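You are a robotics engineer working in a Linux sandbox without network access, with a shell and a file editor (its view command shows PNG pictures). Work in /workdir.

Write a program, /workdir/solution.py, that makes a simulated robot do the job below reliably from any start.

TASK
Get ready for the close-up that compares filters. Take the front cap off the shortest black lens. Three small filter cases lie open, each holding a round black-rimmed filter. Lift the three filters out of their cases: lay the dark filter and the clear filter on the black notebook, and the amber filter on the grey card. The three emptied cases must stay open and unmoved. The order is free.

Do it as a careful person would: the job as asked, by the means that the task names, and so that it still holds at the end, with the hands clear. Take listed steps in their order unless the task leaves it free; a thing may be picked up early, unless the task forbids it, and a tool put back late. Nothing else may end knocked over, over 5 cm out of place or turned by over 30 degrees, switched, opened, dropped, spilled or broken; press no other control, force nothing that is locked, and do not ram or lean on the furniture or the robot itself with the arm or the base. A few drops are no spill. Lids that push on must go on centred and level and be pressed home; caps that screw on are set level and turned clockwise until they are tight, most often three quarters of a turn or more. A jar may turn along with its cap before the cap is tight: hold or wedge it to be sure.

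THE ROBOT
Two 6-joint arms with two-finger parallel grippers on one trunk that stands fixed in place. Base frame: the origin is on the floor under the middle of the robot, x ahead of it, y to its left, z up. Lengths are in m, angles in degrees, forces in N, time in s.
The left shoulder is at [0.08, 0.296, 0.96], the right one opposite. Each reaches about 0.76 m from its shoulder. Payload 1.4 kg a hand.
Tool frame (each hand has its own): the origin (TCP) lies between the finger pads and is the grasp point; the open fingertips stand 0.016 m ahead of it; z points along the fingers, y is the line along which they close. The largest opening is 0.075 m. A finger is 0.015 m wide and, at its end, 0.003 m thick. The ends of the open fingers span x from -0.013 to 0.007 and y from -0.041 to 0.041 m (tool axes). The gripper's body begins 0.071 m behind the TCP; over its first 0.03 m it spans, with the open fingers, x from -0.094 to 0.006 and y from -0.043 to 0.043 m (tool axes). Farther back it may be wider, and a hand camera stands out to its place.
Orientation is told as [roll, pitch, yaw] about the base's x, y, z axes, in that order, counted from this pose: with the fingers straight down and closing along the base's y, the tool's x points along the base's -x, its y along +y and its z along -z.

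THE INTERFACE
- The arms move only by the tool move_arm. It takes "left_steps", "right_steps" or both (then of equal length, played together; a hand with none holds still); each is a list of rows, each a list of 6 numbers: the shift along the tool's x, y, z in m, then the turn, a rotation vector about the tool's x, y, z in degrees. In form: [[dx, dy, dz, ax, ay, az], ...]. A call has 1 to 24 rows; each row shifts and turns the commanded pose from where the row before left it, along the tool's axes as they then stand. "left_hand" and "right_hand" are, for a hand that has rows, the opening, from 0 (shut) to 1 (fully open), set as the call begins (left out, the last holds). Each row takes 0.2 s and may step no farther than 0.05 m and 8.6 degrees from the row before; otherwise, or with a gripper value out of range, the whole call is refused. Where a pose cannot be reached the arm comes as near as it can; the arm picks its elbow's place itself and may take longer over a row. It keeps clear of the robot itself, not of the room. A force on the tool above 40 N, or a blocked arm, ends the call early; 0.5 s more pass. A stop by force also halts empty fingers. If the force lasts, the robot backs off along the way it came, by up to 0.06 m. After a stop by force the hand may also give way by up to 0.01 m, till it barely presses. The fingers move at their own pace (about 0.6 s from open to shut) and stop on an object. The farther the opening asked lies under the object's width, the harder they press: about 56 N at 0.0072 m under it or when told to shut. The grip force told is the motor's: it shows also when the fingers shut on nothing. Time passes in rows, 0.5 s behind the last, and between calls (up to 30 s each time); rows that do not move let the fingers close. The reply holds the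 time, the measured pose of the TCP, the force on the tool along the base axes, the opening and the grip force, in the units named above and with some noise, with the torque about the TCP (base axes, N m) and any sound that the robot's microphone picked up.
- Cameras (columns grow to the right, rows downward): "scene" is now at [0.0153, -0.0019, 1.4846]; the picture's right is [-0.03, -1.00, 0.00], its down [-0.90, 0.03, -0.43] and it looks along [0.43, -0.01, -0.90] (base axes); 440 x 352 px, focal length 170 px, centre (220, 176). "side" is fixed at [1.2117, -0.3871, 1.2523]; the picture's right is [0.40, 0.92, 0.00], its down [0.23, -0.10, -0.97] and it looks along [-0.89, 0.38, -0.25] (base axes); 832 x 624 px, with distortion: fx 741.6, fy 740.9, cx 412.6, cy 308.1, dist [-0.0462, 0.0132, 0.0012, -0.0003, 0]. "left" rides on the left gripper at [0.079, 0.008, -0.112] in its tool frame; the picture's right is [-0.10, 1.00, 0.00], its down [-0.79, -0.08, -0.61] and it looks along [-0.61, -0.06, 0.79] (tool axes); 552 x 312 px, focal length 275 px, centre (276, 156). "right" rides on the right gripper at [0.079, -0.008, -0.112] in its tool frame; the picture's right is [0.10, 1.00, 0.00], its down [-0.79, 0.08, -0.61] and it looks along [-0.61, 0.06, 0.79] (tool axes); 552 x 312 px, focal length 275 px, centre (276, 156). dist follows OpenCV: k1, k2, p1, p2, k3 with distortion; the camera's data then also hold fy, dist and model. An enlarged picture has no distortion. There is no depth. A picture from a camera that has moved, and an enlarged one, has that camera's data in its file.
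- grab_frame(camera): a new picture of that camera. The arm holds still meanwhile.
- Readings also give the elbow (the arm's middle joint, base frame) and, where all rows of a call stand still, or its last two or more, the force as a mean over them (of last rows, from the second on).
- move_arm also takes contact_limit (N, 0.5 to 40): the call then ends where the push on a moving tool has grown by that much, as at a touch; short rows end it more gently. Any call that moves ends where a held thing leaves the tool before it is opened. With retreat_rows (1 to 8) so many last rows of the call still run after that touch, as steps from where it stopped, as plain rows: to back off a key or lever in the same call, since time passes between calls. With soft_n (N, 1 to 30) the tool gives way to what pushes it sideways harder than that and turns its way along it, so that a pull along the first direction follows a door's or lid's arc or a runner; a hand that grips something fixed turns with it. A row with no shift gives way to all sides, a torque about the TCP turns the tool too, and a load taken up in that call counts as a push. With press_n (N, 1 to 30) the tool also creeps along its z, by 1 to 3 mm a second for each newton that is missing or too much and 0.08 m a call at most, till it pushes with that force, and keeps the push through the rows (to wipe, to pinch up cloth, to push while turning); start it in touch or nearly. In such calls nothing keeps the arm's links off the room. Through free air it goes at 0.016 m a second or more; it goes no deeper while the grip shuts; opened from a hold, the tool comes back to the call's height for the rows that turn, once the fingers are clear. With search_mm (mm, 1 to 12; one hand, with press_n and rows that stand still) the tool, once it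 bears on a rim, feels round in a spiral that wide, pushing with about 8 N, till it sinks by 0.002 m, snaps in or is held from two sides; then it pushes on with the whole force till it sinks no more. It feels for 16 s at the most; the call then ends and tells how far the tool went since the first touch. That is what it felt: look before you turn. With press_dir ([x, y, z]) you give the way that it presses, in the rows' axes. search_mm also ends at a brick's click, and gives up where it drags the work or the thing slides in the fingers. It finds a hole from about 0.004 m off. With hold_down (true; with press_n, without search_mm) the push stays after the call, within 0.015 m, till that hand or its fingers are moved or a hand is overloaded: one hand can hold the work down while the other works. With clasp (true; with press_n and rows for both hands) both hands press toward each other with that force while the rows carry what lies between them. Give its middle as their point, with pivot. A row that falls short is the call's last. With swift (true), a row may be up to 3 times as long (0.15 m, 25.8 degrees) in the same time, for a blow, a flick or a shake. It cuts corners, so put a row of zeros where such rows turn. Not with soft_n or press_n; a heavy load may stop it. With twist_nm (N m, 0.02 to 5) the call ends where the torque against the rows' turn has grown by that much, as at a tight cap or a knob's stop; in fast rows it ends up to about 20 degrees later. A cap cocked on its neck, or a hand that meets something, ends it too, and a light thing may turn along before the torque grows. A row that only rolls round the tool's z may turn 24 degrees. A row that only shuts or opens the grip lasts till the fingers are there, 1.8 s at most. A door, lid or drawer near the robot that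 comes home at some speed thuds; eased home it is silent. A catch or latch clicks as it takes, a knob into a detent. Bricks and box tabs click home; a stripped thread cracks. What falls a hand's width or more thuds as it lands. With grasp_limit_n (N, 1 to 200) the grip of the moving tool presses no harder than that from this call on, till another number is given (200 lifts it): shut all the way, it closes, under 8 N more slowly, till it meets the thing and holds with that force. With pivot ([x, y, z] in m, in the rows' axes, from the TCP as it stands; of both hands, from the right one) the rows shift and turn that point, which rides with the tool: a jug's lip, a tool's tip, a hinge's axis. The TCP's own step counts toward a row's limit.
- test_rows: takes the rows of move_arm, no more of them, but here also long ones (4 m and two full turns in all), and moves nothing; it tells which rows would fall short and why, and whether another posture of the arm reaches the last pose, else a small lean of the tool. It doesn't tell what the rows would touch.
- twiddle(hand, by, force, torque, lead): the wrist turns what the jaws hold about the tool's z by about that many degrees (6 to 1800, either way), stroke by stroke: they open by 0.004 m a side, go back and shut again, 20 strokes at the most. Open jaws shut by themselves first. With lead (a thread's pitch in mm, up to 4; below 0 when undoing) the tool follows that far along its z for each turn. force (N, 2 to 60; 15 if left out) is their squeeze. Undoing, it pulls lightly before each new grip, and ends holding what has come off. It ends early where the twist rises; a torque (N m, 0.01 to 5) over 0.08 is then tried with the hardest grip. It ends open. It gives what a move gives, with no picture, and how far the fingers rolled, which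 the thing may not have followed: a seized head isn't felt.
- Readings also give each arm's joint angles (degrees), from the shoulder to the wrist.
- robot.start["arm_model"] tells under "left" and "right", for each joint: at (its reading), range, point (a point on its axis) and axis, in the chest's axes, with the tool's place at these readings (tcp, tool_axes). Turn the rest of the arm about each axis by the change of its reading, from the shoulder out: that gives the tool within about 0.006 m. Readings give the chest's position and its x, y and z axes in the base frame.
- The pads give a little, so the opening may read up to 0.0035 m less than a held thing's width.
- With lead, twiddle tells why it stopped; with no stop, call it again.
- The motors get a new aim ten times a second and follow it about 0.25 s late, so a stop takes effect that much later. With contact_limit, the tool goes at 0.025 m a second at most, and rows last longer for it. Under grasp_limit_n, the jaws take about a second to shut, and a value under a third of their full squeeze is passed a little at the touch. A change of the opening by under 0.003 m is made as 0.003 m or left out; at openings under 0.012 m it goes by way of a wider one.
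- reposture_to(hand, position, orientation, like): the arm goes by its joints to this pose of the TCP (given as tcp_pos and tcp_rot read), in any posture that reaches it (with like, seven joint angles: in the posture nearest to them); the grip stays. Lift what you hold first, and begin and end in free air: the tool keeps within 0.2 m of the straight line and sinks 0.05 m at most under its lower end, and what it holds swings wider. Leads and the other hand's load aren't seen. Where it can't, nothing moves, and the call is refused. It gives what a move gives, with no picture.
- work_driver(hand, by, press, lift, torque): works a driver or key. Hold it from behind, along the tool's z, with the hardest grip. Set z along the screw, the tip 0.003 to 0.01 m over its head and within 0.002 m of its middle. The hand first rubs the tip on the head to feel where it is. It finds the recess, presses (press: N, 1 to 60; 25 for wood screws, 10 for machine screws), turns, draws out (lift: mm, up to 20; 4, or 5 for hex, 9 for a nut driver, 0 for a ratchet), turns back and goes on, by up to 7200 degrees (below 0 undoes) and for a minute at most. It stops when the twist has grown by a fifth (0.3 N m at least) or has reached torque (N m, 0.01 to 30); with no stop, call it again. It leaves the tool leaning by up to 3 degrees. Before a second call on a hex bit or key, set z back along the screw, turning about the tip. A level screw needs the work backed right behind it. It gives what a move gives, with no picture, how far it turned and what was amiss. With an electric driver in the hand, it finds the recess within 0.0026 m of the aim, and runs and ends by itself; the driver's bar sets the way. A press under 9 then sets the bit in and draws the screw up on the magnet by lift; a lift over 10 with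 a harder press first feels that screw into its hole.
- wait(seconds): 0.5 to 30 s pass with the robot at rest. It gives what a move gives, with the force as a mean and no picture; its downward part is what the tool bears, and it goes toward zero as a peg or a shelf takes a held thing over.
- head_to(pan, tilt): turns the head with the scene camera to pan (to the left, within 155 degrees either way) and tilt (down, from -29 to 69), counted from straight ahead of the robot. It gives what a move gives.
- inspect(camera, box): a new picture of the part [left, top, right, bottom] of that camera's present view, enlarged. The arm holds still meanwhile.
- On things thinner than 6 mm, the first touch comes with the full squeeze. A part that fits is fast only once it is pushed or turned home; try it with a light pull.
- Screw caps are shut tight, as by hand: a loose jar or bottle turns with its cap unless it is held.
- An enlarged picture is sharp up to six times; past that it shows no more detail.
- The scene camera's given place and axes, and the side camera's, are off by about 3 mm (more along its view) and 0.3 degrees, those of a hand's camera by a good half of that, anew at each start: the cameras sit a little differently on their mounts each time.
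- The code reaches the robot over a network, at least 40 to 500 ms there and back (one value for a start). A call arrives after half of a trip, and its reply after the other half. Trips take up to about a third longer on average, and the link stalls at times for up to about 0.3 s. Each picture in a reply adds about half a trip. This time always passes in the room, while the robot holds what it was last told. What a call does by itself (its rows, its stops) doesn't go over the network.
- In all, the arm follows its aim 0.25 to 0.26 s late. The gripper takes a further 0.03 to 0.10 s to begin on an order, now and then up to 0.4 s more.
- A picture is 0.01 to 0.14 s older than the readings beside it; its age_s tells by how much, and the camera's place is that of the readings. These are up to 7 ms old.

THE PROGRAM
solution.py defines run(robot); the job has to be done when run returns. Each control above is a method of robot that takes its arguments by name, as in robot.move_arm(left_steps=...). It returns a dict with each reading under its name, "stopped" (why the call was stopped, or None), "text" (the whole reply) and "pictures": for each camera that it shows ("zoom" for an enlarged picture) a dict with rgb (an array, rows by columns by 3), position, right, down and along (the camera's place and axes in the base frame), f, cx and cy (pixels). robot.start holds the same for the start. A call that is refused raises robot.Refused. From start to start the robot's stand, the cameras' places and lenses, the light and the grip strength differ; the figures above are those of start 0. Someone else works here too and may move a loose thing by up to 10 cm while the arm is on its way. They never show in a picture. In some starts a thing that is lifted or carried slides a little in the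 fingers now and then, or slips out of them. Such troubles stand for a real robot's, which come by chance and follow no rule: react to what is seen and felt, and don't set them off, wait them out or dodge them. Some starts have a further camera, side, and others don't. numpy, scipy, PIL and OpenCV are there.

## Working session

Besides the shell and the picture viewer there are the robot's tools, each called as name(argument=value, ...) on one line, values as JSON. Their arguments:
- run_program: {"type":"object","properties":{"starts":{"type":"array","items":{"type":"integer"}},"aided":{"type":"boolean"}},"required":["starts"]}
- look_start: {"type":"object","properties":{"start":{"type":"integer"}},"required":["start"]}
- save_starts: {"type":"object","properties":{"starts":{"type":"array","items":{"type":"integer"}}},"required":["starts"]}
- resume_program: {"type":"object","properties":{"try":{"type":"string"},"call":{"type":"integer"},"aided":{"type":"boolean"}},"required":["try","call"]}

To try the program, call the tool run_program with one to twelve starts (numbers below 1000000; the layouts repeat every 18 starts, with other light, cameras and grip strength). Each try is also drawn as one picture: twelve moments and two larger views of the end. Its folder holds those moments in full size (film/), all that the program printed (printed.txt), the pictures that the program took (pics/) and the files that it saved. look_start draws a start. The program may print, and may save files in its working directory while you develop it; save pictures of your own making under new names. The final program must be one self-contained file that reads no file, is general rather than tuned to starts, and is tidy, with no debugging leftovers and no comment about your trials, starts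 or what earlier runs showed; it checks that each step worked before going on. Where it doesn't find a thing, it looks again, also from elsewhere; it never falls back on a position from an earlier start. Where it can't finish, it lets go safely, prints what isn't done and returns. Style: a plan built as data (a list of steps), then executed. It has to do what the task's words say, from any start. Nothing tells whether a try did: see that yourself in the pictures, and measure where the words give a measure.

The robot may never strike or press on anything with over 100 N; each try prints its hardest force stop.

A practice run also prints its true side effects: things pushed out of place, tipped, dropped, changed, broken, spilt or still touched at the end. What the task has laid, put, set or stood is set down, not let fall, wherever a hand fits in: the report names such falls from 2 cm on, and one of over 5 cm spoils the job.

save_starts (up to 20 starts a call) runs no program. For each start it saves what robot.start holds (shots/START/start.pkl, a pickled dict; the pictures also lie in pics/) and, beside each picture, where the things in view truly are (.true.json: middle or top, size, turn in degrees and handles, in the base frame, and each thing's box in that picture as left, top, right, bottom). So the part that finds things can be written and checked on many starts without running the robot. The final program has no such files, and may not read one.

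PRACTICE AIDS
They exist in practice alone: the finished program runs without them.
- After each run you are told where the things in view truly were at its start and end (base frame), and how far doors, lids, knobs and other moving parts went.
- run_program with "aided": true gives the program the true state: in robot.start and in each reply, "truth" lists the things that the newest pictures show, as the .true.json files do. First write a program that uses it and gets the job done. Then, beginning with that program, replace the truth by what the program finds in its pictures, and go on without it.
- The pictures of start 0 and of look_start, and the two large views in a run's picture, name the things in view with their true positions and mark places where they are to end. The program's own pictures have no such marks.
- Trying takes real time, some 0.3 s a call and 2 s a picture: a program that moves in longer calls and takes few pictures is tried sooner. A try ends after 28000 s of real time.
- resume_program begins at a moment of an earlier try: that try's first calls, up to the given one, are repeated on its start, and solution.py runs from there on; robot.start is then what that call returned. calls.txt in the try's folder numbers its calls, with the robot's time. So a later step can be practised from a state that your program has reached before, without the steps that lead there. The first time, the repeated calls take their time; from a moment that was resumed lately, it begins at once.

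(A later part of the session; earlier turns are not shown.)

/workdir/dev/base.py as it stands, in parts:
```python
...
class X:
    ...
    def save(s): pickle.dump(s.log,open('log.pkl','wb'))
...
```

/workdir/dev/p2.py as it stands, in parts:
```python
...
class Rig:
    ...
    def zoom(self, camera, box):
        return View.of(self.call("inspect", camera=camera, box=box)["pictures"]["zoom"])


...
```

```bash
cd /workdir; head -c 28000 dev/p3.py
```

```text
# ---------------------------------------------------------------------------- what is where

class Table:
    """Everything found on the table, gathered from one or more maps.

    last_seen tells where each disc has last been, off the lens.
    """

    UNDERSIDE = np.vstack([lathe((radius, 0))[::2, :2] for radius in (1, 5, 10, 15, 21, 27)])
    SLOPES = np.array(sorted(itertools.product(np.linspace(-0.4, 0.4, 41), repeat=2), key=np.linalg.norm))

    def __init__(self, last_seen):
        self.last_seen = last_seen
        self.boards, self.cases, self.lens, self.discs = {}, [], None, {}
        self.rims, self.bare = [], None

    def things(self, but=None):
        loose = [disc for name, disc in self.discs.items() if name != but and is_loose(disc)]
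        return [*self.boards.values(), *self.cases, *filter(None, [self.lens]), *loose]

    def level(self, points):
        """The height of the boards, of the cases or else of the table at the points."""
        ledges = [(thing.inside(points) > -3 * MM) * thing.shape.ledge for thing in (*self.boards.values(), *self.cases)]
        return TABLE_HEIGHT + np.max([np.zeros(len(points)), *ledges], 0)

    def lying_at(self, point):
        """A disc as it would lie over that point: in a case, or as low as it can, leaning on an edge if need be."""
        for case in self.cases:
            if apart(case.pos, point) < 10 * MM:
                return Thing(CASED_FILTER, case.pos, case.rot)
        heights = (self.level(point[:2] + self.UNDERSIDE) - self.SLOPES @ self.UNDERSIDE.T).max(1)
        lowest = np.argmax(heights < heights.min() + 0.1 * MM)
        slope = self.SLOPES[lowest]
        return Thing(LOOSE_FILTER, np.r_[point[:2], heights[lowest]], turn([slope[1], -slope[0], 0]))

    def highest(self, points, within, but):
        """The top of the highest thing that comes so near to the points."""
        return max([thing.top for thing in self.things(but) if thing.inside(points).max() > -within],
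                   default=TABLE_HEIGHT)

    def add(self, chart):
        if len(self.cases) < len(FILTERS):
            self.cases += [case for case in chart.find_cases()
                           if all(apart(case.pos, other.pos) > 0.05 for other in self.cases)]
        for name in BOARDS:
            board = self.boards.get(name) or chart.find_board(name, [thing.corners for thing in self.things()])
            if board:
                self.boards[name] = board
        self.lens = self.lens or chart.find_lens([thing.corners for thing in self.things()])
        for pixel, contrast in chart.find_rims():
            self.add_rim(chart, pixel, contrast > 0.28)
        if self.bare is None:
            self.bare = chart.bare_spots()
        self.name_discs()

    def add_rim(self, chart, pixel, plain):
        """Note a rim that is new. A faint one counts only while a disc is lacking, and if its outline fits."""
        if not plain and len(self.rims) >= len({*FILTERS, *self.last_seen}):
            return
        if self.lens and depth_in(pixel[None], chart.project(self.lens.corners)) > 10:
            return
        disc = self.lying_at(chart.point(pixel, DISC_HEIGHT))
        disc = self.lying_at(chart.point(pixel, disc.face[2] - TABLE_HEIGHT - DISC_HEIGHT / 2))
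        if all(apart(disc.pos, other.pos) > 32 * MM for other, _ in self.rims) and (plain or chart.shows_filter(disc)):
            ground = chart.colour(pixel, 36, 40) if is_loose(disc) else CASE_FLOOR
            self.rims.append((disc, disc_kinds(chart.colour(pixel, 3, 20), ground)))

    def name_discs(self):
        """Tell which rim is which disc, by colour and by where each disc was last seen."""
        last_seen = self.last_seen

        def cost(name, rim):
            if rim is None:
                return 2.5 if name in last_seen or name != CAP else 0.0
            disc, kinds = rim
            strayed = apart(disc.pos, last_seen[name]) if name in last_seen else 0.1
            return 1.5 * (name not in kinds) + min(strayed, 0.4) / 0.3

        names = FILTERS + (CAP,)
        best = min(itertools.permutations(self.rims[:5] + [None] * len(names), len(names)),
                   key=lambda rims: sum(map(cost, names, rims)))
        self.discs = {name: rim[0] for name, rim in zip(names, best) if rim}
        if CAP in self.discs:
            self.discs[CAP] = replace(self.discs[CAP], shape=LOOSE_CAP)
        elif self.lens:
            self.discs[CAP] = self.lens

    def missing(self):
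        lacking = [name for name in (*BOARDS, *FILTERS) if name not in {**self.boards, **self.discs}]
        lacking += ["a case"] * (len(self.cases) < len(FILTERS)) + ["the lens"] * (self.lens is None)
        return lacking + [CAP] * (CAP in self.last_seen and self.discs.get(CAP) is self.lens)

    def room(self, point, name, onto):
        """The gap that a disc laid at the point has to other things and to the edge of its board."""
        board = self.boards.get(onto)
        gaps = [thing.inside(point)[0] * (1 if thing is board else -1) for thing in self.things(but=name)]
        return min(gaps, default=0.0) - DISC_RADIUS


def is_loose(disc):
    return disc.shape in (LOOSE_FILTER, LOOSE_CAP)


def is_on_lens(disc):
    return disc.shape is CAPPED_LENS


def charts(rig):
    """Maps of the table from one viewpoint after another: the head first, then the hands."""
    for pan, tilt in ((0, 52), (10, 60)):
        rig.call("head_to", pan=pan, tilt=tilt)
        whole = rig.picture("scene")
        tiles = [block((330, 740), (y - 190, y + 190), (0,)) + UP * TABLE_HEIGHT for y in (-370, 0, 370)]
        chart = TableMap([rig.zoom("scene", whole.box_round(tile)) for tile in tiles], TABLE_HEIGHT)
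        yield chart
    for arm in rig.arms:
        with suppress(Trouble):
            arm.move(arm.chain.leaned(hand_rot(0, 22 * DEG), np.array([0.33, arm.sign * 0.22, TRAVEL_HEIGHT + 0.05])))
        view, fingers = rig.picture(arm.side), arm.own_solids()
        arm.park()
        yield TableMap([chart.align(view)], TABLE_HEIGHT, [view.project(solid) for solid in fingers], chart.known)


def survey(rig, last_seen):
    """Move the arms out of the way and look until everything is found or no viewpoint is left."""
    for arm in rig.arms:
        arm.park()
    table = Table(last_seen)
    for chart in charts(rig):
        table.add(chart)
        dbg("SURVEY", {k[:5]: (d.pos / MM, turn_vector(d.rot)[:2] / DEG) if is_loose(d) else d.pos[:2] / MM for k, d in table.discs.items()}, {k: (d.pos / MM, round(turn_vector(d.rot)[2] / DEG)) for k, d in table.boards.items()}, [np.r_[c.pos[:2] / MM, turn_vector(c.rot)[2] / DEG] for c in table.cases], [k for _, k in table.rims], table.missing())  #DBG
        if not table.missing():
            break
    last_seen.update({name: disc.pos for name, disc in table.discs.items() if not is_on_lens(disc)})
    return table


# ---------------------------------------------------------------------------- choosing how to hold

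# Places of TIP ahead of, to the left of and above the face of a disc, or the foot of the lens.
LOOK_FROM = np.array([-35, 0, 45]) * MM
CAP_LOOK_FROM = np.array([-55, 0, 21]) * MM
BARREL_LOOK_FROM = np.array([-80, 0, 58]) * MM
BARREL_NEAR = np.array([-46, 0, 35]) * MM
BARREL_GRIP = np.array([-19, 0, 35]) * MM
# With the fingers at rest round a disc and leaning by 10, 25 or 55 degrees: how many mm TIP is to be
# ahead of the disc's middle, and how many it then stands above what they rest on.
PAD_PLACES = [-1.0, -0.3, 0.0], [2.6, 2.6, 1.6]
# Two hands fit at the lens only if they lean this far apart; lower down the hand camera forbids it.
CAP_LEAN, BARREL_LEAN, GREATEST_LEAN = 55 * DEG, 58 * DEG, 46 * DEG
# Only in a case's corners do the fingertips pass its walls and get well down the filter's rim.
CASE_DIAGONAL = 48 * DEG


@dataclass
class Hold:
    """Which arm takes a thing, with what lean and heading of the fingers.

    tilt and offset tell how the room shows in the arm's readings there.
    """
    arm: Arm
    lean: float
    heading: float
    tilt: np.ndarray = None
    offset: np.ndarray = None

    @property
    def lay_lean(self):
        return min(self.lean, GREATEST_LEAN)

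    def stance(self, thing, place):
        """The hand's pose with TIP at a place by the thing."""
        frame = tilt_of(thing.rot) @ turn(UP * self.heading)
        return frame @ hand_rot(0, self.lean), thing.pos + frame @ place

    def off_stance(self, thing, place):
        """How far the hand is off that pose: ahead, to the left, above, and in roll."""
        frame = tilt_of(thing.rot) @ turn(UP * self.heading)
        (rot, tip), (now_rot, now_tip) = self.stance(thing, place), self.arm.pose()
        return np.r_[(now_tip - tip) @ frame, turn_vector(now_rot @ rot.T) @ frame[:, 0]]


def lens_gap(table, rot, tip):
    """How near the hand comes to the lens at that pose."""
    if table.lens is None:
        return np.inf
    points = HAND_POINTS @ rot.T + tip - table.lens.pos
    return np.maximum(np.hypot(points[:, 0], points[:, 1]) - LENS_RADIUS, points[:, 2] - CAPPED_LENS.top).min()


def finger_cost(table, disc, frame):
    """How much the disc's surroundings keep fingers that head that way from getting down its rim."""
    if disc.shape is CASED_FILTER:
        skew = np.arccos(abs(frame[:, 1] @ disc.rot[:, 1]))
        return max(abs(skew - CASE_DIAGONAL) - 4 * DEG, 0) / (6 * DEG)
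    points = disc.pos + block((-5, 3, 11), (-39, -33, 33, 39), (0,)) @ frame.T
    crowded = any(np.linalg.norm((points - other.pos)[:, :2], axis=1).min() < DISC_RADIUS + 2 * MM
                  for other in table.discs.values() if apart(other.pos, disc.pos) > 20 * MM)
    return 3 * crowded + max((table.level(points) - points[:, 2]).max(), 0) / (1.5 * MM)


def best_heading(table, arm, lean, disc, bend=LEAST_BEND):
    """The cost and heading of the best way to bring the fingers down round a disc."""
    tip, tilt = disc.pos + UP * disc.shape.ledge, tilt_of(disc.rot)
    outward = np.arctan2(*(tip - arm.chain.points[0])[1::-1])
    options = []
    for heading in outward + np.arange(-70, 71, 5) * DEG:
        gap = lens_gap(table, tilt @ hand_rot(heading, lean), tip)
        if gap > 5 * MM:
            options.append((abs(heading - outward) / (60 * DEG) + max(15 * MM - gap, 0) / (8 * MM)
                            + finger_cost(table, disc, tilt @ turn(UP * heading)), heading))
    for cost, heading in sorted(options)[:10]:
        rot = hand_rot(heading, lean)
        if all(arm.chain.reaches(each, tip + UP * 40 * MM, 12 * DEG, bend) for each in (rot, tilt @ rot)):
            return cost, heading
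    return np.inf, outward


def rank_spots(table, arm, lean, spots):
    """The spots at which that arm can lay a disc, each with its cost, the handiest first."""
    costs = [best_heading(table, arm, lean, Thing(LOOSE_FILTER, spot))[0] + apart(spot, spots[0]) / (35 * MM)
             for spot in spots]
    return [(costs[k], spots[k]) for k in np.argsort(costs) if costs[k] < np.inf]


def choose_hold(rig, table, disc, spots):
    """The handiest way to take the disc that also lets it be laid at one of the spots."""
    best = np.inf, None
    arms = sorted(rig.arms, key=lambda arm: -arm.sign * disc.pos[1])
    for arm, lean in itertools.product(arms, np.arange(8, 45, 4) * DEG):
        cost, heading = best_heading(table, arm, lean, disc, STEADY_BEND)
        cost += lean / (8 * DEG)
        if cost < best[0]:
            cost += min([there for there, _ in rank_spots(table, arm, lean, spots)], default=np.inf)
            best = min(best, (cost, Hold(arm, lean, heading, arm.tilt, arm.offset)), key=lambda pair: pair[0])
    if best[1] is None:
        raise Trouble("no arm reaches both the disc and its place")
    return best[1]


def choose_pair(rig, lens):
    """Holds for the cap and for the barrel, as nearly face to face as the arms reach."""
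    def most_inward(arm, lean, places):
        for heading in -arm.sign * np.arange(90, 0, -3) * DEG:
            hold = Hold(arm, lean, heading, LEVEL, np.zeros(3))
            poses = [hold.stance(lens, place + further * MM * turn(UP * heading)[0])
                     for place in places for further in (0, 12)]
            if all(arm.chain.reaches(*pose) for pose in poses):
                break
        return hold

    high = UP * (TRAVEL_HEIGHT - TABLE_HEIGHT)
    pairs = [(most_inward(one, CAP_LEAN, [high, CAP_LOOK_FROM + UP * lens.shape.top]),
              most_inward(other, BARREL_LEAN, [BARREL_GRIP, BARREL_LOOK_FROM, BARREL_LOOK_FROM * (1 - UP) + high]))
             for one, other in itertools.permutations(rig.arms)]
    cap, barrel = max(pairs, key=lambda pair: abs(pair[0].heading - pair[1].heading)
                      + 10 * DEG * (pair[0].arm.sign * lens.pos[1] > 0))
    dbg("PAIR", [[round(h.heading / DEG) for h in pair] for pair in pairs])  #DBG
    if abs(cap.heading - barrel.heading) < 140 * DEG:
        raise Trouble("the two hands cannot meet at the lens")
    return cap, barrel


def spread_out(points, count):
    """The first so many points that keep a distance from each other."""
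    chosen = []
    for point in points:
        if all(apart(point, other) > 25 * MM for other in chosen):
            chosen.append(point)
        if len(chosen) == count:
            break
    return chosen


def table_spots(table, name, near):
    """Bare places for a disc, the nearest first."""
    points = sorted(table.bare, key=lambda point: apart(point, near))
    return spread_out((point for point in points if table.room(point, name, "table") > 20 * MM), 20)


def board_spots(table, step):
    """Free places on the step's board, the wished one first."""
    board = table.boards[step.onto]
    grid = sorted(itertools.product(np.arange(-72, 73, 6) * MM, np.arange(-36, 37, 6) * MM),
                  key=lambda xy: apart(xy, (step.along, 0)))
    points = (board.pos + board.rot @ [x, y, board.shape.top] for x, y in grid)
    return spread_out((point for point in points if table.room(point, step.disc, step.onto) > 16 * MM), 6)


# ---------------------------------------------------------------------------- taking and laying

def locate(view, fingers, guess, reach, tilt_spread):
    """The support for a thing within reach of the guess, and that thing at its best fitting pose."""
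    outline = Outline(view, view.edge_image(guess.pos, is_loose(guess)), guess.shape, guess.pos, fingers)
    spread = [10 * MM] * 3 + [tilt_spread] * 2 + [6 * DEG if guess.shape is CASED_FILTER else 1e-5]
    rot, pos, support = outline.search(guess.rot, guess.pos, spread, reach)
    dbg("  sight", "LC"[not is_loose(guess)], pos / MM, turn_vector(rot) / DEG, round(support, 2))  #DBG
    SIGHTS.append((len(LOG), view.eye, outline.points(rot, pos)[0] @ rot.T + pos, (guess.pos, guess.rot), is_loose(guess), pos, rot, support))  #DBG
    return support, Thing(guess.shape, pos, rot)


def sight(arm, guess, reach, tilt_spread):
    """Where the hand camera sees a thing that is within reach of the guess, in the arm's readings."""
    sides = (reach + 3 * MM) * np.vstack([LEVEL[:2], -LEVEL[:2]])
    view, fingers = arm.look_at(np.vstack([guess.corners + side for side in sides])), arm.own_solids()
    support, seen = locate(view, fingers, guess, reach, tilt_spread)
    if guess.shape is CASED_FILTER and reach >= 10 * MM:
        askew = Thing(LOOSE_FILTER, guess.pos + guess.rot[:, 2] * guess.shape.ledge, guess.rot)
        askew_support, askew = locate(view, fingers, askew, max(reach, 18 * MM), 10 * DEG)
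        if askew_support > support + 0.05:
            support, seen = askew_support, askew
    if support < (0.35 if guess.shape in (CAPPED_LENS, BARREL) else 0.56):
        raise Trouble("the hand camera does not find it where it was")
    return seen


def approach(hold, thing, place):
    """Bring the open hand over everything else to a place by the thing, and find the thing from there."""
    arm, guess = hold.arm, Thing(thing.shape, thing.pos + hold.offset, hold.tilt @ thing.rot)
    rot, tip = hold.stance(guess, place)
    arm.grip(FULL_OPENING)
    arm.move(arm.chain.leaned(rot, np.r_[tip[:2], max(tip[2], TRAVEL_HEIGHT)]), arm.chain.leaned(rot, tip))
    return sight(arm, guess, 25 * MM, (10 if is_loose(thing) else 3.5) * DEG)


def ease_elbow(table, hold, disc, seen):
    """Lean further if the disc, as the arm finds it, would take too straight an elbow."""
    above = UP * (seen.shape.ledge + 40 * MM)
    while hold.lean < GREATEST_LEAN and not hold.arm.chain.reaches(*hold.stance(seen, above), 10 * DEG, STEADY_BEND):
        further = replace(hold, lean=hold.lean + 2 * DEG)
        if lens_gap(table, *further.stance(disc, UP * disc.shape.ledge)) < 5 * MM:
            break
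        hold.lean = further.lean
        dbg("  lean", round(hold.lean / DEG))  #DBG


def settle(hold, seen, place, tolerance):
    """Steer by the hand camera until the hand stands at a place by the thing."""
    for tries in range(7):
        hold.arm.sink_to(*hold.stance(seen, place + UP * (8 * MM if tries == 0 else 0)))
        seen = sight(hold.arm, seen, 6 * MM, 1.5 * DEG)
        off = hold.off_stance(seen, place)
        dbg(" hover", off / [MM, MM, MM, DEG])  #DBG
        if (abs(off) < np.array(tolerance) * (1 + tries / 8)).all():
            return seen
    raise Trouble("the hand does not settle by it")


def close_on(hold, seen, force):
    """Lower the fingers to the ledge round the disc and shut them. Returns the disc as it was last seen."""
    arm, drift = hold.arm, np.zeros(3)
    ahead, above = (np.interp(hold.lean / DEG, [10, 25, 55], values) * MM for values in PAD_PLACES)
    for narrowest in np.array([57.5, 57.5, 57, 55.5]) * MM:
        shape, play = seen.shape, seen.shape.opening / 2 - DISC_RADIUS
        rest, hover = np.array([ahead, 0, shape.ledge + above]), np.array([ahead, 0, shape.top + 8 * MM])
        arm.grip(shape.opening, BARREL_FORCE)
        seen = settle(hold, seen, hover - drift, [2 * MM, 0.4 * (play + MM), 4 * MM, 0.7 * DEG])
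        arm.touch_down(hold.stance(seen, rest)[1], seen.rot[:, 2], 1.5 * MM)
        dbg(" rest", hold.off_stance(seen, rest) / [MM, MM, MM, DEG])  #DBG
        with suppress(Trouble):
            seen = sight(arm, seen, 3 * MM, 0.7 * DEG)
        off = hold.off_stance(seen, rest)
        dbg(" seen", off / [MM, MM, MM, DEG])  #DBG
        if abs(off[0]) < 4 * MM and off[2] + abs(off[3]) * DISC_RADIUS < (shape.top - shape.ledge + MM) / 2:
            arm.grip(DISC_GRIP, force)
            state(arm, " shut")  #DBG
            if arm.holds_disc() and arm.width > narrowest:
                return seen
        drift[:2] += np.clip(off[:2] / 2, -1.5 * MM, 1.5 * MM)
        arm.let_go()
        arm.grip(FULL_OPENING)
        seen = sight(arm, seen, 10 * MM, 1.5 * DEG)
    raise Trouble("the fingers do not close on its rim")


def take(table, hold, disc):
    """Grip the disc by its rim. Returns the height of TIP over the disc's underside."""
    arm = hold.arm
    look_from, force = (CAP_LOOK_FROM, CAP_FORCE) if is_on_lens(disc) else (LOOK_FROM, GRIP_FORCE)
    seen = approach(hold, disc, look_from + UP * disc.shape.top)
    ease_elbow(table, hold, disc, seen)
    seen = close_on(hold, seen, force)
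    hold.offset = seen.face - disc.face
    if not is_loose(seen):
        hold.tilt = tilt_of(seen.rot)
    if seen.shape is CASED_FILTER:
        arm.tilt, arm.offset = hold.tilt, hold.offset * UP
    return (arm.tip - seen.face) @ seen.rot[:, 2] + DISC_HEIGHT


def grip_barrel(hold, lens):
    """Grip the lens from the side. It is nearly as wide as the jaws, so they stop short of its middle."""
    arm = hold.arm
    seen = approach(hold, Thing(BARREL, lens.pos), BARREL_LOOK_FROM)
    seen = settle(hold, seen, BARREL_NEAR, [5 * MM, 2.5 * MM, 5 * MM, 1.5 * DEG])
    for short in np.array([17, 8, 0, 0, 0, 0]) * MM:
        arm.shift(hold.stance(seen, BARREL_GRIP - [short, 0, 0])[1] - arm.tip, pace=5 * MM)
        seen = sight(arm, seen, 4 * MM, 0.7 * DEG)
        off = hold.off_stance(seen, BARREL_GRIP)
        dbg(" in", off / [MM, MM, MM, DEG])  #DBG
        if (abs(off[:3]) < np.array([2.5, 2, 5]) * MM).all():
            break
    arm.relax()
    arm.grip(0, BARREL_FORCE)
    state(arm, " barrel")  #DBG
    if arm.width < 64 * MM or arm.read("finger_force") < 3:
        raise Trouble("the fingers do not close on the barrel")


def pull_off(cap, barrel, lens):
    """The cap clings harder than the lens weighs: hold the lens down and pull ever more firmly."""
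    lifter, holder = cap.arm, barrel.arm
    try:
        grip_barrel(barrel, lens)
        (cap_rot, cap_tip), (barrel_rot, barrel_tip) = lifter.pose(), holder.pose()
        for force in np.arange(2, 14, 1.5):
            holder.push(barrel_rot, barrel_tip, -UP * (force + 1))
            lifter.push(cap_rot, cap_tip + UP * min(force * 2 * MM, 12 * MM), UP * force)
            state(lifter, f" pull {force} {(lifter.tip - cap_tip) / MM} {(holder.tip - barrel_tip) / MM}")  #DBG
            if (lifter.tip - cap_tip - np.maximum(holder.tip - barrel_tip, 0))[2] > 12 * MM:
                return
        lifter.move((cap_rot, cap_tip))
        raise Trouble("it does not come off")
    finally:
        if "side" in lifter.rig.robot.start["pictures"]: lifter.rig.zoom("side", lifter.rig.picture("side").box_round(lens.pos + block((-100, 100), (-130, 130), (0, 200))))  #DBG
        holder.relax()
        holder.grip(FULL_OPENING)
        holder.shift(turn(UP * barrel.heading) @ [-60 * MM, 0, 15 * MM], pace=20 * MM)
        holder.park()


def carry(table, hold, name, grip_height, spot):
    """Bring the held disc to just over the spot, no higher than the things on the way demand."""
    arm = hold.arm
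    _, heading = best_heading(table, arm, hold.lay_lean, Thing(LOOSE_FILTER, spot))
    way = np.linspace(arm.tip - hold.offset, spot, 30)
    height = table.highest(way, DISC_RADIUS + 12 * MM, name) + 14 * MM + grip_height + hold.offset[2]
    for _ in range(3):
        if arm.tip[2] < height - 2 * MM:
            arm.shift(UP * (height - arm.tip[2] + 4 * MM), pace=8 * MM)
            state(arm, " up")  #DBG
    if not arm.holds_disc():
        raise Trouble("it slipped out of the fingers")
    tip = arm.aim[1]
    over = arm.chain.leaned(hold.tilt @ hand_rot(heading, hold.lay_lean), np.r_[(spot + hold.offset)[:2], tip[2]])
    arm.move((hold.tilt @ hand_rot(hold.heading, hold.lean), tip), over, pace=18 * MM)
    hold.heading, hold.lean = heading, hold.lay_lean
    state(arm, " over")  #DBG
    if not arm.holds_disc():
        raise Trouble("it slipped out of the fingers")


def set_down(table, hold, name, grip_height):
    """Lower the held disc until something bears it."""
    arm = hold.arm
    floor = table.highest(arm.tip - hold.offset, DISC_RADIUS, name) + hold.offset[2] + grip_height
    arm.touch_down(np.r_[arm.tip[:2], floor], UP, 35 * MM)


def is_on_board(hold, grip_height):
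    """Whether the hand camera sees hardly any wood round the disc that it has set down."""
    arm = hold.arm
    view = arm.corrected(arm.rig.picture(arm.side))
    around, disc = (points @ hold.tilt.T + arm.tip - UP * grip_height
                    for points in (lathe((35, 0), (38, 0), (41, 0)), lathe((33, 0), (33, 8))))
    pixels = view.project(around)
    visible = view.margin(pixels) > 2
    for solid in arm.own_solids() + [disc]:
        visible &= depth_in(pixels, view.project(solid)) < -1
    wood = is_wood(sample(cv2.GaussianBlur(against_wood(view.rgb), (0, 0), 1.0), pixels))[visible]
    dbg(" ground", wood.sum(), "of", len(wood))  #DBG
    SIGHTS.append((len(LOG), view.eye, around[visible], None, True, around[0], LEVEL, 0))  #DBG
    return wood.sum() <= 0.25 * len(wood)


def lay(table, hold, name, grip_height, places):
    """Lay the held disc at the first of the places that is still there."""
    for spot, onto in places:
        carry(table, hold, name, grip_height, spot)
        set_down(table, hold, name, grip_height)
        if onto not in BOARDS or is_on_board(hold, grip_height):
            break
    hold.arm.let_go()


def fetch(rig, table, step):
    """Take the step's disc and lay it in its place, or on the bare table if that place has gone."""
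    disc, last_seen = table.discs[step.disc], table.last_seen
    spare = table_spots(table, step.disc, disc.pos)
    wished = board_spots(table, step) if step.onto in BOARDS else spare
    hold, barrel = choose_pair(rig, table.lens) if is_on_lens(disc) else (choose_hold(rig, table, disc, wished), None)
    arm, grip_height = hold.arm, 0.0
    places = [(spot, step.onto) for _, spot in rank_spots(table, arm, hold.lay_lean, wished)[:1]]
    if not places:
        raise Trouble("there is no place for it within reach")
    places += [(spot, "table") for _, spot in rank_spots(table, arm, hold.lay_lean, spare)
               if apart(spot, places[0][0]) > 50 * MM][:1]
    dbg("FETCH", step.disc, arm.side, round(hold.lean / DEG), round(hold.heading / DEG), places[0][0] / MM)  #DBG
    try:
        grip_height = take(table, hold, disc)
        if barrel:
            pull_off(hold, barrel, table.lens)
        last_seen[step.disc] = disc.pos
        lay(table, hold, step.disc, grip_height, places)
    finally:
        here = arm.tip - hold.offset
        if step.disc in last_seen and apart(here, disc.pos) > 20 * MM and grip_height:
            last_seen[step.disc] = here
        if arm.holds_disc():
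            with suppress(Trouble):
                set_down(table, hold, step.disc, grip_height)
            arm.let_go()


# ---------------------------------------------------------------------------- the plan

@dataclass
class Step:
    """Lay a disc on a board, so far along it from its middle, or on the bare table."""
    disc: str
    onto: str
    along: float = 0.0


PLAN = [Step(CAP, "table"),
        Step(AMBER, "grey card"),
        Step(CLEAR, "notebook", 32 * MM),
        Step(DARK, "notebook", -50 * MM)]
TRIES = 4


def is_in_view(table, step):
    return step.disc in table.discs and (step.onto == "table" or step.onto in table.boards)


def is_in_place(table, step):
    if not is_in_view(table, step):
        return False
    disc = table.discs[step.disc]
    if step.onto in BOARDS:
        return is_loose(disc) and table.room(disc.pos, step.disc, step.onto) > -2 * MM
    return is_loose(disc) and all(apart(disc.pos, other.pos) > 2 * DISC_RADIUS
                                  for other in table.discs.values() if other is not disc)


def is_done(table, step):
    """Whether the disc is in its place and leaves room for those that are still to join it."""
    return is_in_place(table, step) and all(is_in_place(table, other) or board_spots(table, other)
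                                            for other in PLAN if other.onto == step.onto)


def work(rig):
    table = survey(rig, {})
    for step in PLAN * 2:
        for _ in range(TRIES):
            if is_done(table, step) or not is_in_view(table, step):
                break
            try:
                fetch(rig, table, step)
            except Trouble as trouble:
                print(f"{step.disc}: {trouble}")
                dbg("TROUBLE", trouble)  #DBG
            table = survey(rig, table.last_seen)
    for step in PLAN:
        if not is_in_place(table, step):
            print(f"Not done: the {step.disc} is not seen lying on the {step.onto}.")


def run(robot):
    rig = Rig(robot)
    try:
        work(rig)
    except Trouble as trouble:
        print(f"Not done: {trouble}")
    finally:  #DBG
        dump()  #DBG
```

```bash
cd /workdir; tail -c +28001 dev/p3.py
```

```text
(no output)
```

```bash
cd /workdir; ls runs/034_start16; cat runs/034_start16/printed.txt; cat dev/show.sh; cut -c1-220 runs/034_start16/dbg.txt | grep -v "down\|fingers\|refine\|  case\|  board\|  lens" | head -120
```

```text
calls.txt
dbg.txt
film
film.png
log.pkl
pics
printed.txt
sights.pkl
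solution.py
front cap: the right arm stopped: stopped in row 5 (right hand): the held thing left the tool; the commanded pose is now the measured one
front cap: the fingers do not close on its rim
amber filter: the right arm stopped: stopped in row 12 (right hand): the held thing left the tool; the commanded pose is now the measured one
#!/bin/sh
grep -v "fingers \[\|  case \|  board \|  lens \|  rim " /workdir/runs/$1/dbg.txt | sed 's/array(//g; s/ 900.0//g; s/ filter//g' | cut -c1-${2:-150}
[9]   rim 0.86 [568.0 360.0]
[9]   rim 0.59 [ 562.0 -218.0]
[9]   rim 0.51 [562.0 262.0]
[9]   rim 0.49 [ 528.0 -118.0]
[9] SURVEY {'dark ': array([557.3, 358.8]), 'clear': array([555.0, 259.2]), 'amber': array([ 554.8, -217.8]), 'front': array([ 526.4, -118.2])} {'notebook': (array([539.4,  99.9, 900.0]), 0), 'grey card': (array([ 535.2,
[9] PAIR [[-72, 81], [84, -87]]
[9] FETCH front cap right 55 84 [530.0 -30.0 900.0]
[13]   sight C [ 530.8 -117.7  897.0] [-1.3 -0.8 -0.0] 0.65
[16]   sight C [ 531.5 -117.2  899.4] [-1.7 -0.7  0.0] 0.64
[16]  hover [-1.6  0.8 -2.7  1.7]
[18]   sight C [ 531.4 -117.2  899.9] [-1.9 -0.8  0.0] 0.66
[18]  hover [-0.3 -0.4 -2.0  0.1]
[24]  rest [ 0.3 -0.2 -0.2 -0.0]
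[25]   sight C [ 532.0 -117.1  899.6] [-2.0 -1.0  0.0] 0.62
[25]  seen [0.0 0.3 0.1 0.1]
[26]  shut w 0.0592 10.6 tip [ 530.5 -114.7  964.8] lag [ 0.4 -0.5 -4.9] F [6.8, -0.6, 1.7]
[30]   sight C [ 530.1 -118.4  903.1] [-4.8  2.0 -0.0] 0.75
[32]   sight C [ 531.5 -122.8  903.6] [-5.3  2.0 -0.0] 0.64
[32]  hover [-2.9 -3.2 13.8  0.3]
[34]   sight C [ 532.1 -122.5  902.7] [-4.7  2.2  0.0] 0.55
[34]  hover [ 0.3 -0.4  2.8  0.3]
[36]   sight C [ 531.4 -123.2  902.9] [-4.8  2.1  0.0] 0.54
[36]  in [-24.5   3.9   1.4   0.3]
[38]   sight C [ 531.5 -122.9  903.0] [-4.9  2.1  0.0] 0.56
[38]  in [-7.5  1.0 -0.1  0.9]
[40]   sight C [ 531.7 -122.9  902.9] [-5.0  2.1  0.0] 0.56
[40]  in [ 1.7 -1.3 -0.4  0.8]
[42]  barrel w 0.0703 34.3 tip [ 531.9 -102.3  937.0] lag [1.2 0.4 1.1] F [5.0, -2.2, 2.3]
[44]  pull 2.0 [2.4 1.7 9.0] [ 0.4  0.9 -1.1] w 0.0592 10.8 tip [ 532.4 -113.1  974.2] lag [-0.3 -1.9 -5.9] F [-2.7, 0.5, -1.5]
[46]  pull 3.5 [ 4.5  4.2 17.4] [ 0.4  0.6 -1.7] w 0.0592 11.4 tip [ 534.6 -110.6  982.6] lag [ 0.0 -2.1 -9.0] F [0.1, 0.4, -1.3]
[55]  up w 0.0592 10.3 tip [ 535.3 -110.8  990.4] lag [ 0.7 -2.3 -7.6] F [-3.3, 0.4, -2.5]
[56] SHORT 77 stopped in row 5 (right hand): the held thing left the tool; the commanded pose is now the measured one
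[56] TROUBLE the right arm stopped: stopped in row 5 (right hand): the held thing left the tool; the commanded pose is now the measured one
[64]   rim 0.85 [568.0 360.0]
[64]   rim 0.58 [ 562.0 -218.0]
[64]   rim 0.58 [ 526.0 -118.0]
[64]   rim 0.51 [562.0 262.0]
[64]   faint [607.5  50.6 913.0] 0.28
[64]   faint [605.5 145.8 913.0] 0.32
[64]   faint [560.7 -89.5 900.0] 0.37
[64]   faint [446.1  50.6 913.0] 0.3
[64]   faint [448.0 147.8 913.0] 0.32
[64]   faint [ 564.9 -167.8  904.3] 0.21
[64]   faint [566.7 -45.7 900.0] 0.39
[64]   faint [ 401.7 -347.9  900.0] 0.35
[64] SURVEY {'dark ': array([557.3, 358.7]), 'clear': array([555.0, 259.4]), 'amber': array([ 554.8, -217.8]), 'front': array([ 529.5, -119.1])} {'notebook': (array([539.4,  99.9, 900.0]), 0), 'grey card': (array([ 535.2
[69]   rim 0.82 [566.0 358.0]
[69]   rim 0.66 [562.0 262.0]
[69]   rim 0.6 [ 560.0 -220.0]
[69]   rim 0.58 [ 526.0 -120.0]
[69]   faint [606.9  50.9 913.0] 0.27
[69]   faint [603.0 146.1 913.0] 0.3
[69]   faint [560.6 -97.3 900.0] 0.34
[69]   faint [451.4 146.1 913.0] 0.32
[69]   faint [ 560.7 -167.6  904.3] 0.24
[69]   faint [564.6 -45.6 900.0] 0.41
[69]   faint [355.9  23.9 900.0] 0.3
[69]   faint [550.7 -75.5 900.0] 0.38
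[69] SURVEY {'dark ': array([557.3, 358.7]), 'clear': array([555.0, 259.4]), 'amber': array([ 554.8, -217.8]), 'front': array([ 529.5, -119.1])} {'notebook': (array([539.4,  99.9, 900.0]), 0), 'grey card': (array([ 535.2
[73]   align [-0.7  1.7  0.3] 0.68
[73]   rim 0.61 [ 522.0 -116.0]
[73]   rim 0.6 [566.0 262.0]
[73]   rim 0.48 [564.0 370.0]
[73]   rim 0.26 [ 620.0 -196.0]
[73]   rim 0.24 [ 654.0 -242.0]
[73]   rim 0.2 [ 540.0 -132.0]
[73]   faint [527.1 -89.1 900.0] 0.47
[73]   faint [599.1 149.9 913.0] 0.39
[73]   faint [442.7 161.0 913.0] 0.39
[73]   faint [440.8  56.8 913.0] 0.32
[73]   faint [542.9 -71.4 900.0] 0.38
[73] SURVEY {'dark ': array([557.3, 358.7]), 'clear': array([555.0, 259.4]), 'amber': array([ 554.8, -217.8]), 'front': array([ 529.5, -119.1])} {'notebook': (array([539.4,  99.9, 900.0]), 0), 'grey card': (array([ 535.2
[77]   align [-1.3 -1.3  0.3] 0.69
[77]   rim 0.37 [ 562.0 -220.0]
[77]   rim 0.34 [ 528.0 -122.0]
[77]   faint [597.4  38.2 913.0] 0.43
[77]   faint [597.4 127.5 913.0] 0.36
[77]   faint [441.0  25.2 913.0] 0.39
[77]   faint [603.0  90.3 913.0] 0.5
[77]   faint [422.8 -46.8 900.0] 0.39
[77]   faint [493.1  23.3 913.0] 0.38
[77] SURVEY {'dark ': array([557.3, 358.7]), 'clear': array([555.0, 259.4]), 'amber': array([ 554.8, -217.8]), 'front': array([ 529.5, -119.1])} {'notebook': (array([539.4,  99.9, 900.0]), 0), 'grey card': (array([ 535.2
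[77] PAIR [[-69, 81], [84, -87]]
[77] FETCH front cap right 55 84 [490.0 -40.0 900.0]
[81]   sight C [ 531.3 -114.5  900.2] [ 3.0 -1.0 -0.0] 0.71
[84]   sight C [ 532.8 -112.1  901.7] [ 3.5 -1.6  0.0] 0.66
[84]  hover [-3.4 -0.7 -3.8  1.6]
[86]   sight C [ 533.6 -110.5  901.5] [ 4.7 -2.4  0.0] 0.68
[86]  hover [-0.4 -0.8  0.5  0.7]
[93]  rest [-0.3 -1.6  1.3  0.1]
[94]   sight C [ 532.8 -112.3  901.0] [ 4.8 -2.2  0.0] 0.6
[94]  seen [ 1.7 -2.1  1.6 -0.0]
[95]  shut w 0.0542 0.2 tip [ 531.7 -116.3  966.9] lag [ 0.7 -2.7 -5.1] F [1.1, -0.6, -0.1]
[99]   sight C [ 532.8 -112.7  901.9] [ 3.7 -1.9  0.0] 0.59
[102]   sight C [ 532.3 -114.8  901.4] [ 2.7 -1.3  0.0] 0.59
[102]  hover [ 1.4 -0.8  6.9 -0.2]
[104]   sight C [ 532.4 -114.4  901.1] [ 2.0 -1.1  0.0] 0.62
[104]  hover [-1.1  0.5 -0.1  0.1]
[111]  rest [-2.1  1.1 -1.6 -0.3]
[112]   sight C [ 532.2 -113.6  901.1] [ 2.0 -1.1  0.0] 0.65
[112]  seen [-2.9  0.8 -1.6 -0.2]
[113]  shut w 0.0542 0.2 tip [ 528.7 -118.5  964.0] lag [-0.6 -0.3 -3.2] F [1.6, -0.1, 0.2]
[117]   sight C [ 534.9 -113.2  902.1] [ 2.1  0.0 -0.0] 0.57
[120]   sight C [ 534.3 -112.8  902.5] [ 1.3  0.1 -0.0] 0.57
[120]  hover [-3.4 -2.0  4.9  0.7]
[122]   sight C [ 534.2 -113.4  902.4] [ 0.3  0.3 -0.0] 0.58
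[122]  hover [-0.7  0.0 -2.7  0.2]
[127]  rest [-0.3 -0.4 -1.7 -0.0]
[128]   sight C [ 535.2 -112.3  901.2] [ 0.2 -0.3 -0.0] 0.64
[128]  seen [-1.6 -0.1 -0.5  0.5]
[129]  shut w 0.0542 0.0 tip [ 535.3 -113.7  965.0] lag [ 1.1 -1.6 -4.7] F [7.4, -0.4, 1.5]
[133]   sight C [ 536.1 -115.5  904.8] [ 0.1 -1.1 -0.0] 0.5
[136]   sight C [ 535.5 -114.4  903.5] [-0.0 -1.1 -0.0] 0.58
[136]  hover [-1.6 -1.6 -0.1  1.4]
[138]   sight C [ 535.4 -114.1  903.7] [ 0.1 -1.1 -0.0] 0.57
[138]  hover [-0.7 -1.1 -1.0  0.0]
[140]   sight C [ 535.4 -114.3  903.5] [ 0.3 -1.1 -0.0] 0.59
[140]  hover [-0.0  0.2 -0.1 -0.1]
[146]  rest [ 1.4  0.6 -2.1 -0.5]
[147]   sight C [ 535.4 -112.7  901.9] [ 0.3 -1.0 -0.0] 0.66
```

```bash
cd /workdir; dev/show.sh 034_start16 260 | grep "SURVEY\|FETCH\|TROUBLE\|SHORT"; ls runs/034_start16/film runs/034_start16/pics | head -150 | tr '\n' ' '
```

```text
[9] SURVEY {'dark ': [557.3, 358.8]), 'clear': [555.0, 259.2]), 'amber': [ 554.8, -217.8]), 'front': [ 526.4, -118.2])} {'notebook': ([539.4,  99.9,]), 0), 'grey card': ([ 535.2, -336.4, ]), 88)} [[ 554.8, -217.8,   -0.3]), [557.3, 358.8,  -0.2]), [555.0, 259.
[9] FETCH front cap right 55 84 [530.0 -30.0]
[56] SHORT 77 stopped in row 5 (right hand): the held thing left the tool; the commanded pose is now the measured one
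[56] TROUBLE the right arm stopped: stopped in row 5 (right hand): the held thing left the tool; the commanded pose is now the measured one
[64] SURVEY {'dark ': [557.3, 358.7]), 'clear': [555.0, 259.4]), 'amber': [ 554.8, -217.8]), 'front': [ 529.5, -119.1])} {'notebook': ([539.4,  99.9,]), 0), 'grey card': ([ 535.2, -336.4, ]), 88)} [[ 554.8, -217.8,   -0.3]), [557.3, 358.7,  -0.2]), [555.0, 259
[69] SURVEY {'dark ': [557.3, 358.7]), 'clear': [555.0, 259.4]), 'amber': [ 554.8, -217.8]), 'front': [ 529.5, -119.1])} {'notebook': ([539.4,  99.9,]), 0), 'grey card': ([ 535.2, -336.4, ]), 88)} [[ 554.8, -217.8,   -0.3]), [557.3, 358.7,  -0.2]), [555.0, 259
[73] SURVEY {'dark ': [557.3, 358.7]), 'clear': [555.0, 259.4]), 'amber': [ 554.8, -217.8]), 'front': [ 529.5, -119.1])} {'notebook': ([539.4,  99.9,]), 0), 'grey card': ([ 535.2, -336.4, ]), 88)} [[ 554.8, -217.8,   -0.3]), [557.3, 358.7,  -0.2]), [555.0, 259
[77] SURVEY {'dark ': [557.3, 358.7]), 'clear': [555.0, 259.4]), 'amber': [ 554.8, -217.8]), 'front': [ 529.5, -119.1])} {'notebook': ([539.4,  99.9,]), 0), 'grey card': ([ 535.2, -336.4, ]), 88)} [[ 554.8, -217.8,   -0.3]), [557.3, 358.7,  -0.2]), [555.0, 259
[77] FETCH front cap right 55 84 [490.0 -40.0]
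[152] TROUBLE the fingers do not close on its rim
[160] SURVEY {'dark ': [558.8, 358.8]), 'clear': [556.6, 259.7]), 'amber': [ 554.8, -217.7]), 'front': ([ 596.5, -103.4, ]), [0.0, 0.0]))} {'notebook': ([539.4,  99.9,]), 0), 'grey card': ([ 535.2, -336.4, ]), 88)} [[ 554.8, -217.7,   -0.2]), [558.8, 358.8,  -
[160] FETCH amber right 24 44 [ 535.2 -336.4  902.0]
[196] SHORT 8 stopped in row 12 (right hand): the held thing left the tool; the commanded pose is now the measured one
[196] TROUBLE the right arm stopped: stopped in row 12 (right hand): the held thing left the tool; the commanded pose is now the measured one
[203] SURVEY {'dark ': [558.7, 358.8]), 'clear': [556.3, 259.8]), 'amber': ([ 533.2, -320.9,  902.0]), [0.0, 0.0])), 'front': ([ 596.5, -103.4, ]), [0.0, 0.0]))} {'notebook': ([539.4,  99.9,]), 0), 'grey card': ([ 535.2, -336.4, ]), 88)} [[558.7, 358.8,  -0.0]
[203] FETCH clear left 28 -50 [569.4  99.9 913.0]
[241] SURVEY {'dark ': [558.6, 358.8]), 'clear': ([568.6,  95.3, 913.0]), [0.0, 0.0])), 'amber': ([ 533.2, -320.9,  902.0]), [0.0, 0.0])), 'front': ([ 596.5, -103.4, ]), [0.0, 0.0]))} {'notebook': ([539.4,  99.9,]), 0), 'grey card': ([ 535.2, -336.4, ]), 88)} 
[241] FETCH dark left 24 47 [491.4  99.9 913.0]
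[281] SURVEY {'dark ': ([494.7, 101.1, 913.0]), [0.0, 0.0])), 'clear': ([568.6,  95.3, 913.0]), [0.0, 0.0])), 'amber': ([ 533.2, -320.9,  902.0]), [0.0, 0.0])), 'front': ([ 596.5, -103.4, ]), [0.0, 0.0]))} {'notebook': ([539.4,  99.9,]), 0), 'grey card': ([ 53
runs/034_start16/film: 00_0s.png 01_19s.png 02_53s.png 03_76s.png 04_99s.png 05_120s.png 06_170s.png 07_213s.png 08_262s.png 09_326s.png 10_389s.png 11_453s.png  runs/034_start16/pics: 000_left.json 000_left.png 000_right.json 000_right.png 000_scene.json 000_scene.png 000_side.json 000_side.png 008_scene.json 008_scene.png 009_zoom.json 009_zoom.png 010_zoom.json 010_zoom.png 011_zoom.json 011_zoom.png 017_zoom.json 017_zoom.png 021_zoom.json 021_zoom.png 023_zoom.json 023_zoom.png 032_zoom.json 032_zoom.png 038_zoom.json 038_zoom.png 041_zoom.json 041_zoom.png 043_zoom.json 043_zoom.png 046_zoom.json 046_zoom.png 048_zoom.json 048_zoom.png 051_zoom.json 051_zoom.png 060_side.json 060_side.png 061_zoom.json 061_zoom.png 078_scene.json 078_scene.png 079_zoom.json 079_zoom.png 080_zoom.json 080_zoom.png 081_zoom.json 081_zoom.png 084_scene.json 084_scene.png 085_zoom.json 085_zoom.png 086_zoom.json 086_zoom.png 087_zoom.json 087_zoom.png 090_left.json 090_left.png 095_right.json 095_right.png 102_zoom.json 102_zoom.png 106_zoom.json 106_zoom.png 108_zoom.json 108_zoom.png 117_zoom.json 117_zoom.png 123_zoom.json 123_zoom.png 126_zoom.json 126_zoom.png 129_zoom.json 129_zoom.png 137_zoom.json 137_zoom.png 143_zoom.json 143_zoom.png 146_zoom.json 146_zoom.png 149_zoom.json 149_zoom.png 155_zoom.json 155_zoom.png 161_zoom.json 161_zoom.png 164_zoom.json 164_zoom.png 166_zoom.json 166_zoom.png 168_zoom.json 168_zoom.png 176_zoom.json 176_zoom.png 182_zoom.json 182_zoom.png 187_scene.json 187_scene.png 188_zoom.json 188_zoom.png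 189_zoom.json 189_zoom.png 190_zoom.json 190_zoom.png 193_zoom.json 193_zoom.png 197_zoom.json 197_zoom.png 199_zoom.json 199_zoom.png 206_zoom.json 206_zoom.png 213_zoom.json 213_zoom.png 216_zoom.json 216_zoom.png 218_zoom.json 218_zoom.png 226_zoom.json 226_zoom.png 234_scene.json 234_scene.png 235_zoom.json 235_zoom.png 236_zoom.json 236_zoom.png 237_zoom.json 237_zoom.png 240_zoom.json 240_zoom.png 244_zoom.json 244_zoom.png 246_zoom.json 246_zoom.png 248_zoom.json 
```

View /workdir/runs/034_start16/film.png

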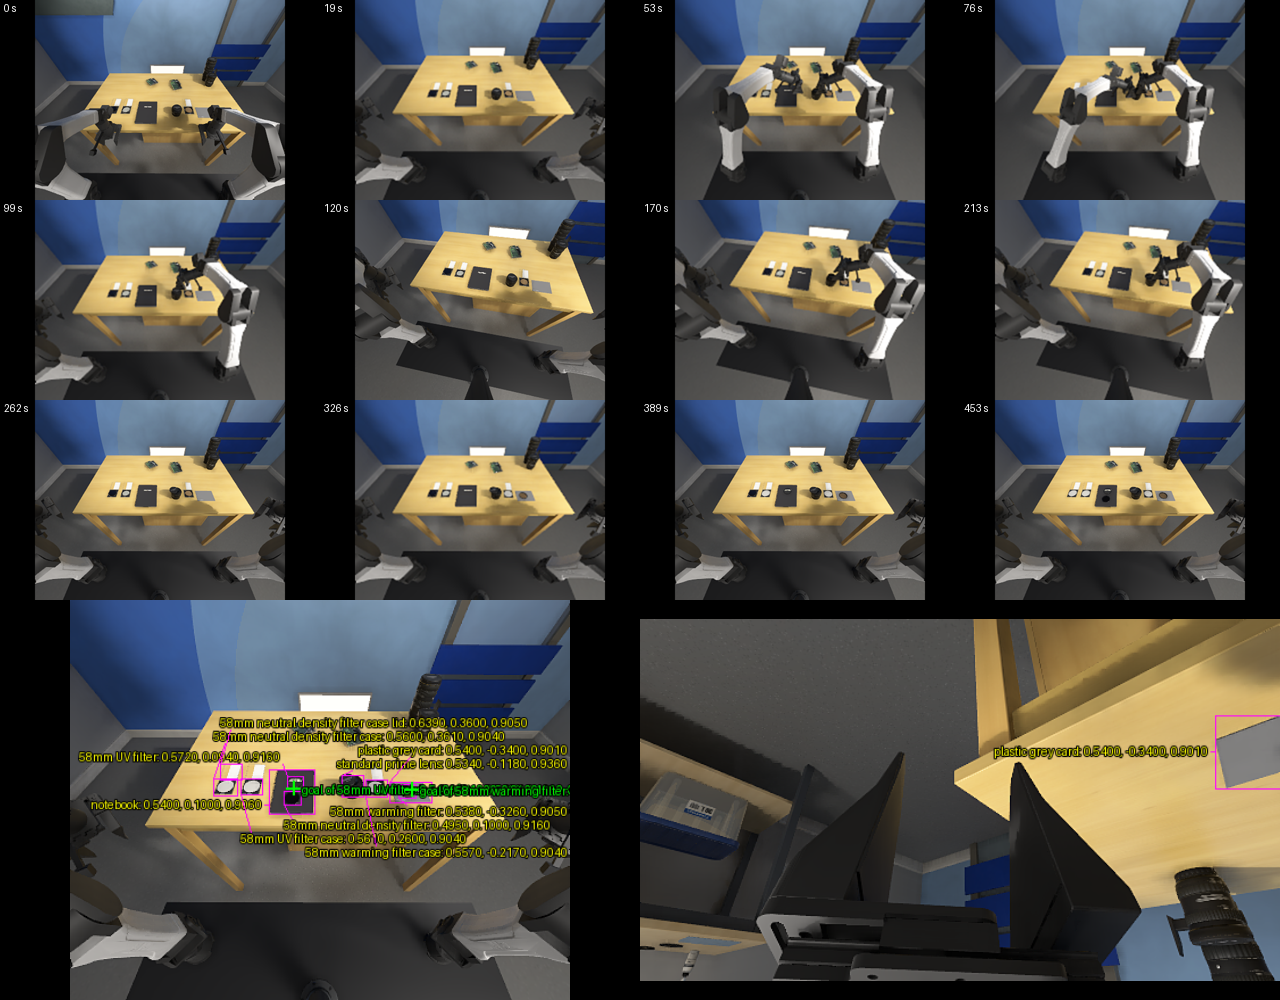

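```bash
cd /workdir; ls runs/034_start16/pics | grep zoom.png | tail -5; python - <<E
from PIL import Image
import glob
d='runs/034_start16/pics/'
last=sorted(glob.glob(d+'*zoom.png'))[-2]
fs=[d+'080_zoom.png',d+'086_zoom.png',d+'102_zoom.png',d+'117_zoom.png',d+'176_zoom.png',d+'182_zoom.png',d+'189_zoom.png',last]
ims=[Image.open(f).convert('RGB') for f in fs]
W=500
ims=[i.resize((W,int(i.height*W/i.width))) for i in ims]
H=max(i.height for i in ims)
m=Image.new('RGB',(W*3,H*3))
for k,i in enumerate(ims): m.paste(i,(W*(k%3),H*(k//3)))
m.save('/tmp/m.png')
E
```

```text
287_zoom.png
293_zoom.png
318_zoom.png
319_zoom.png
320_zoom.png
```

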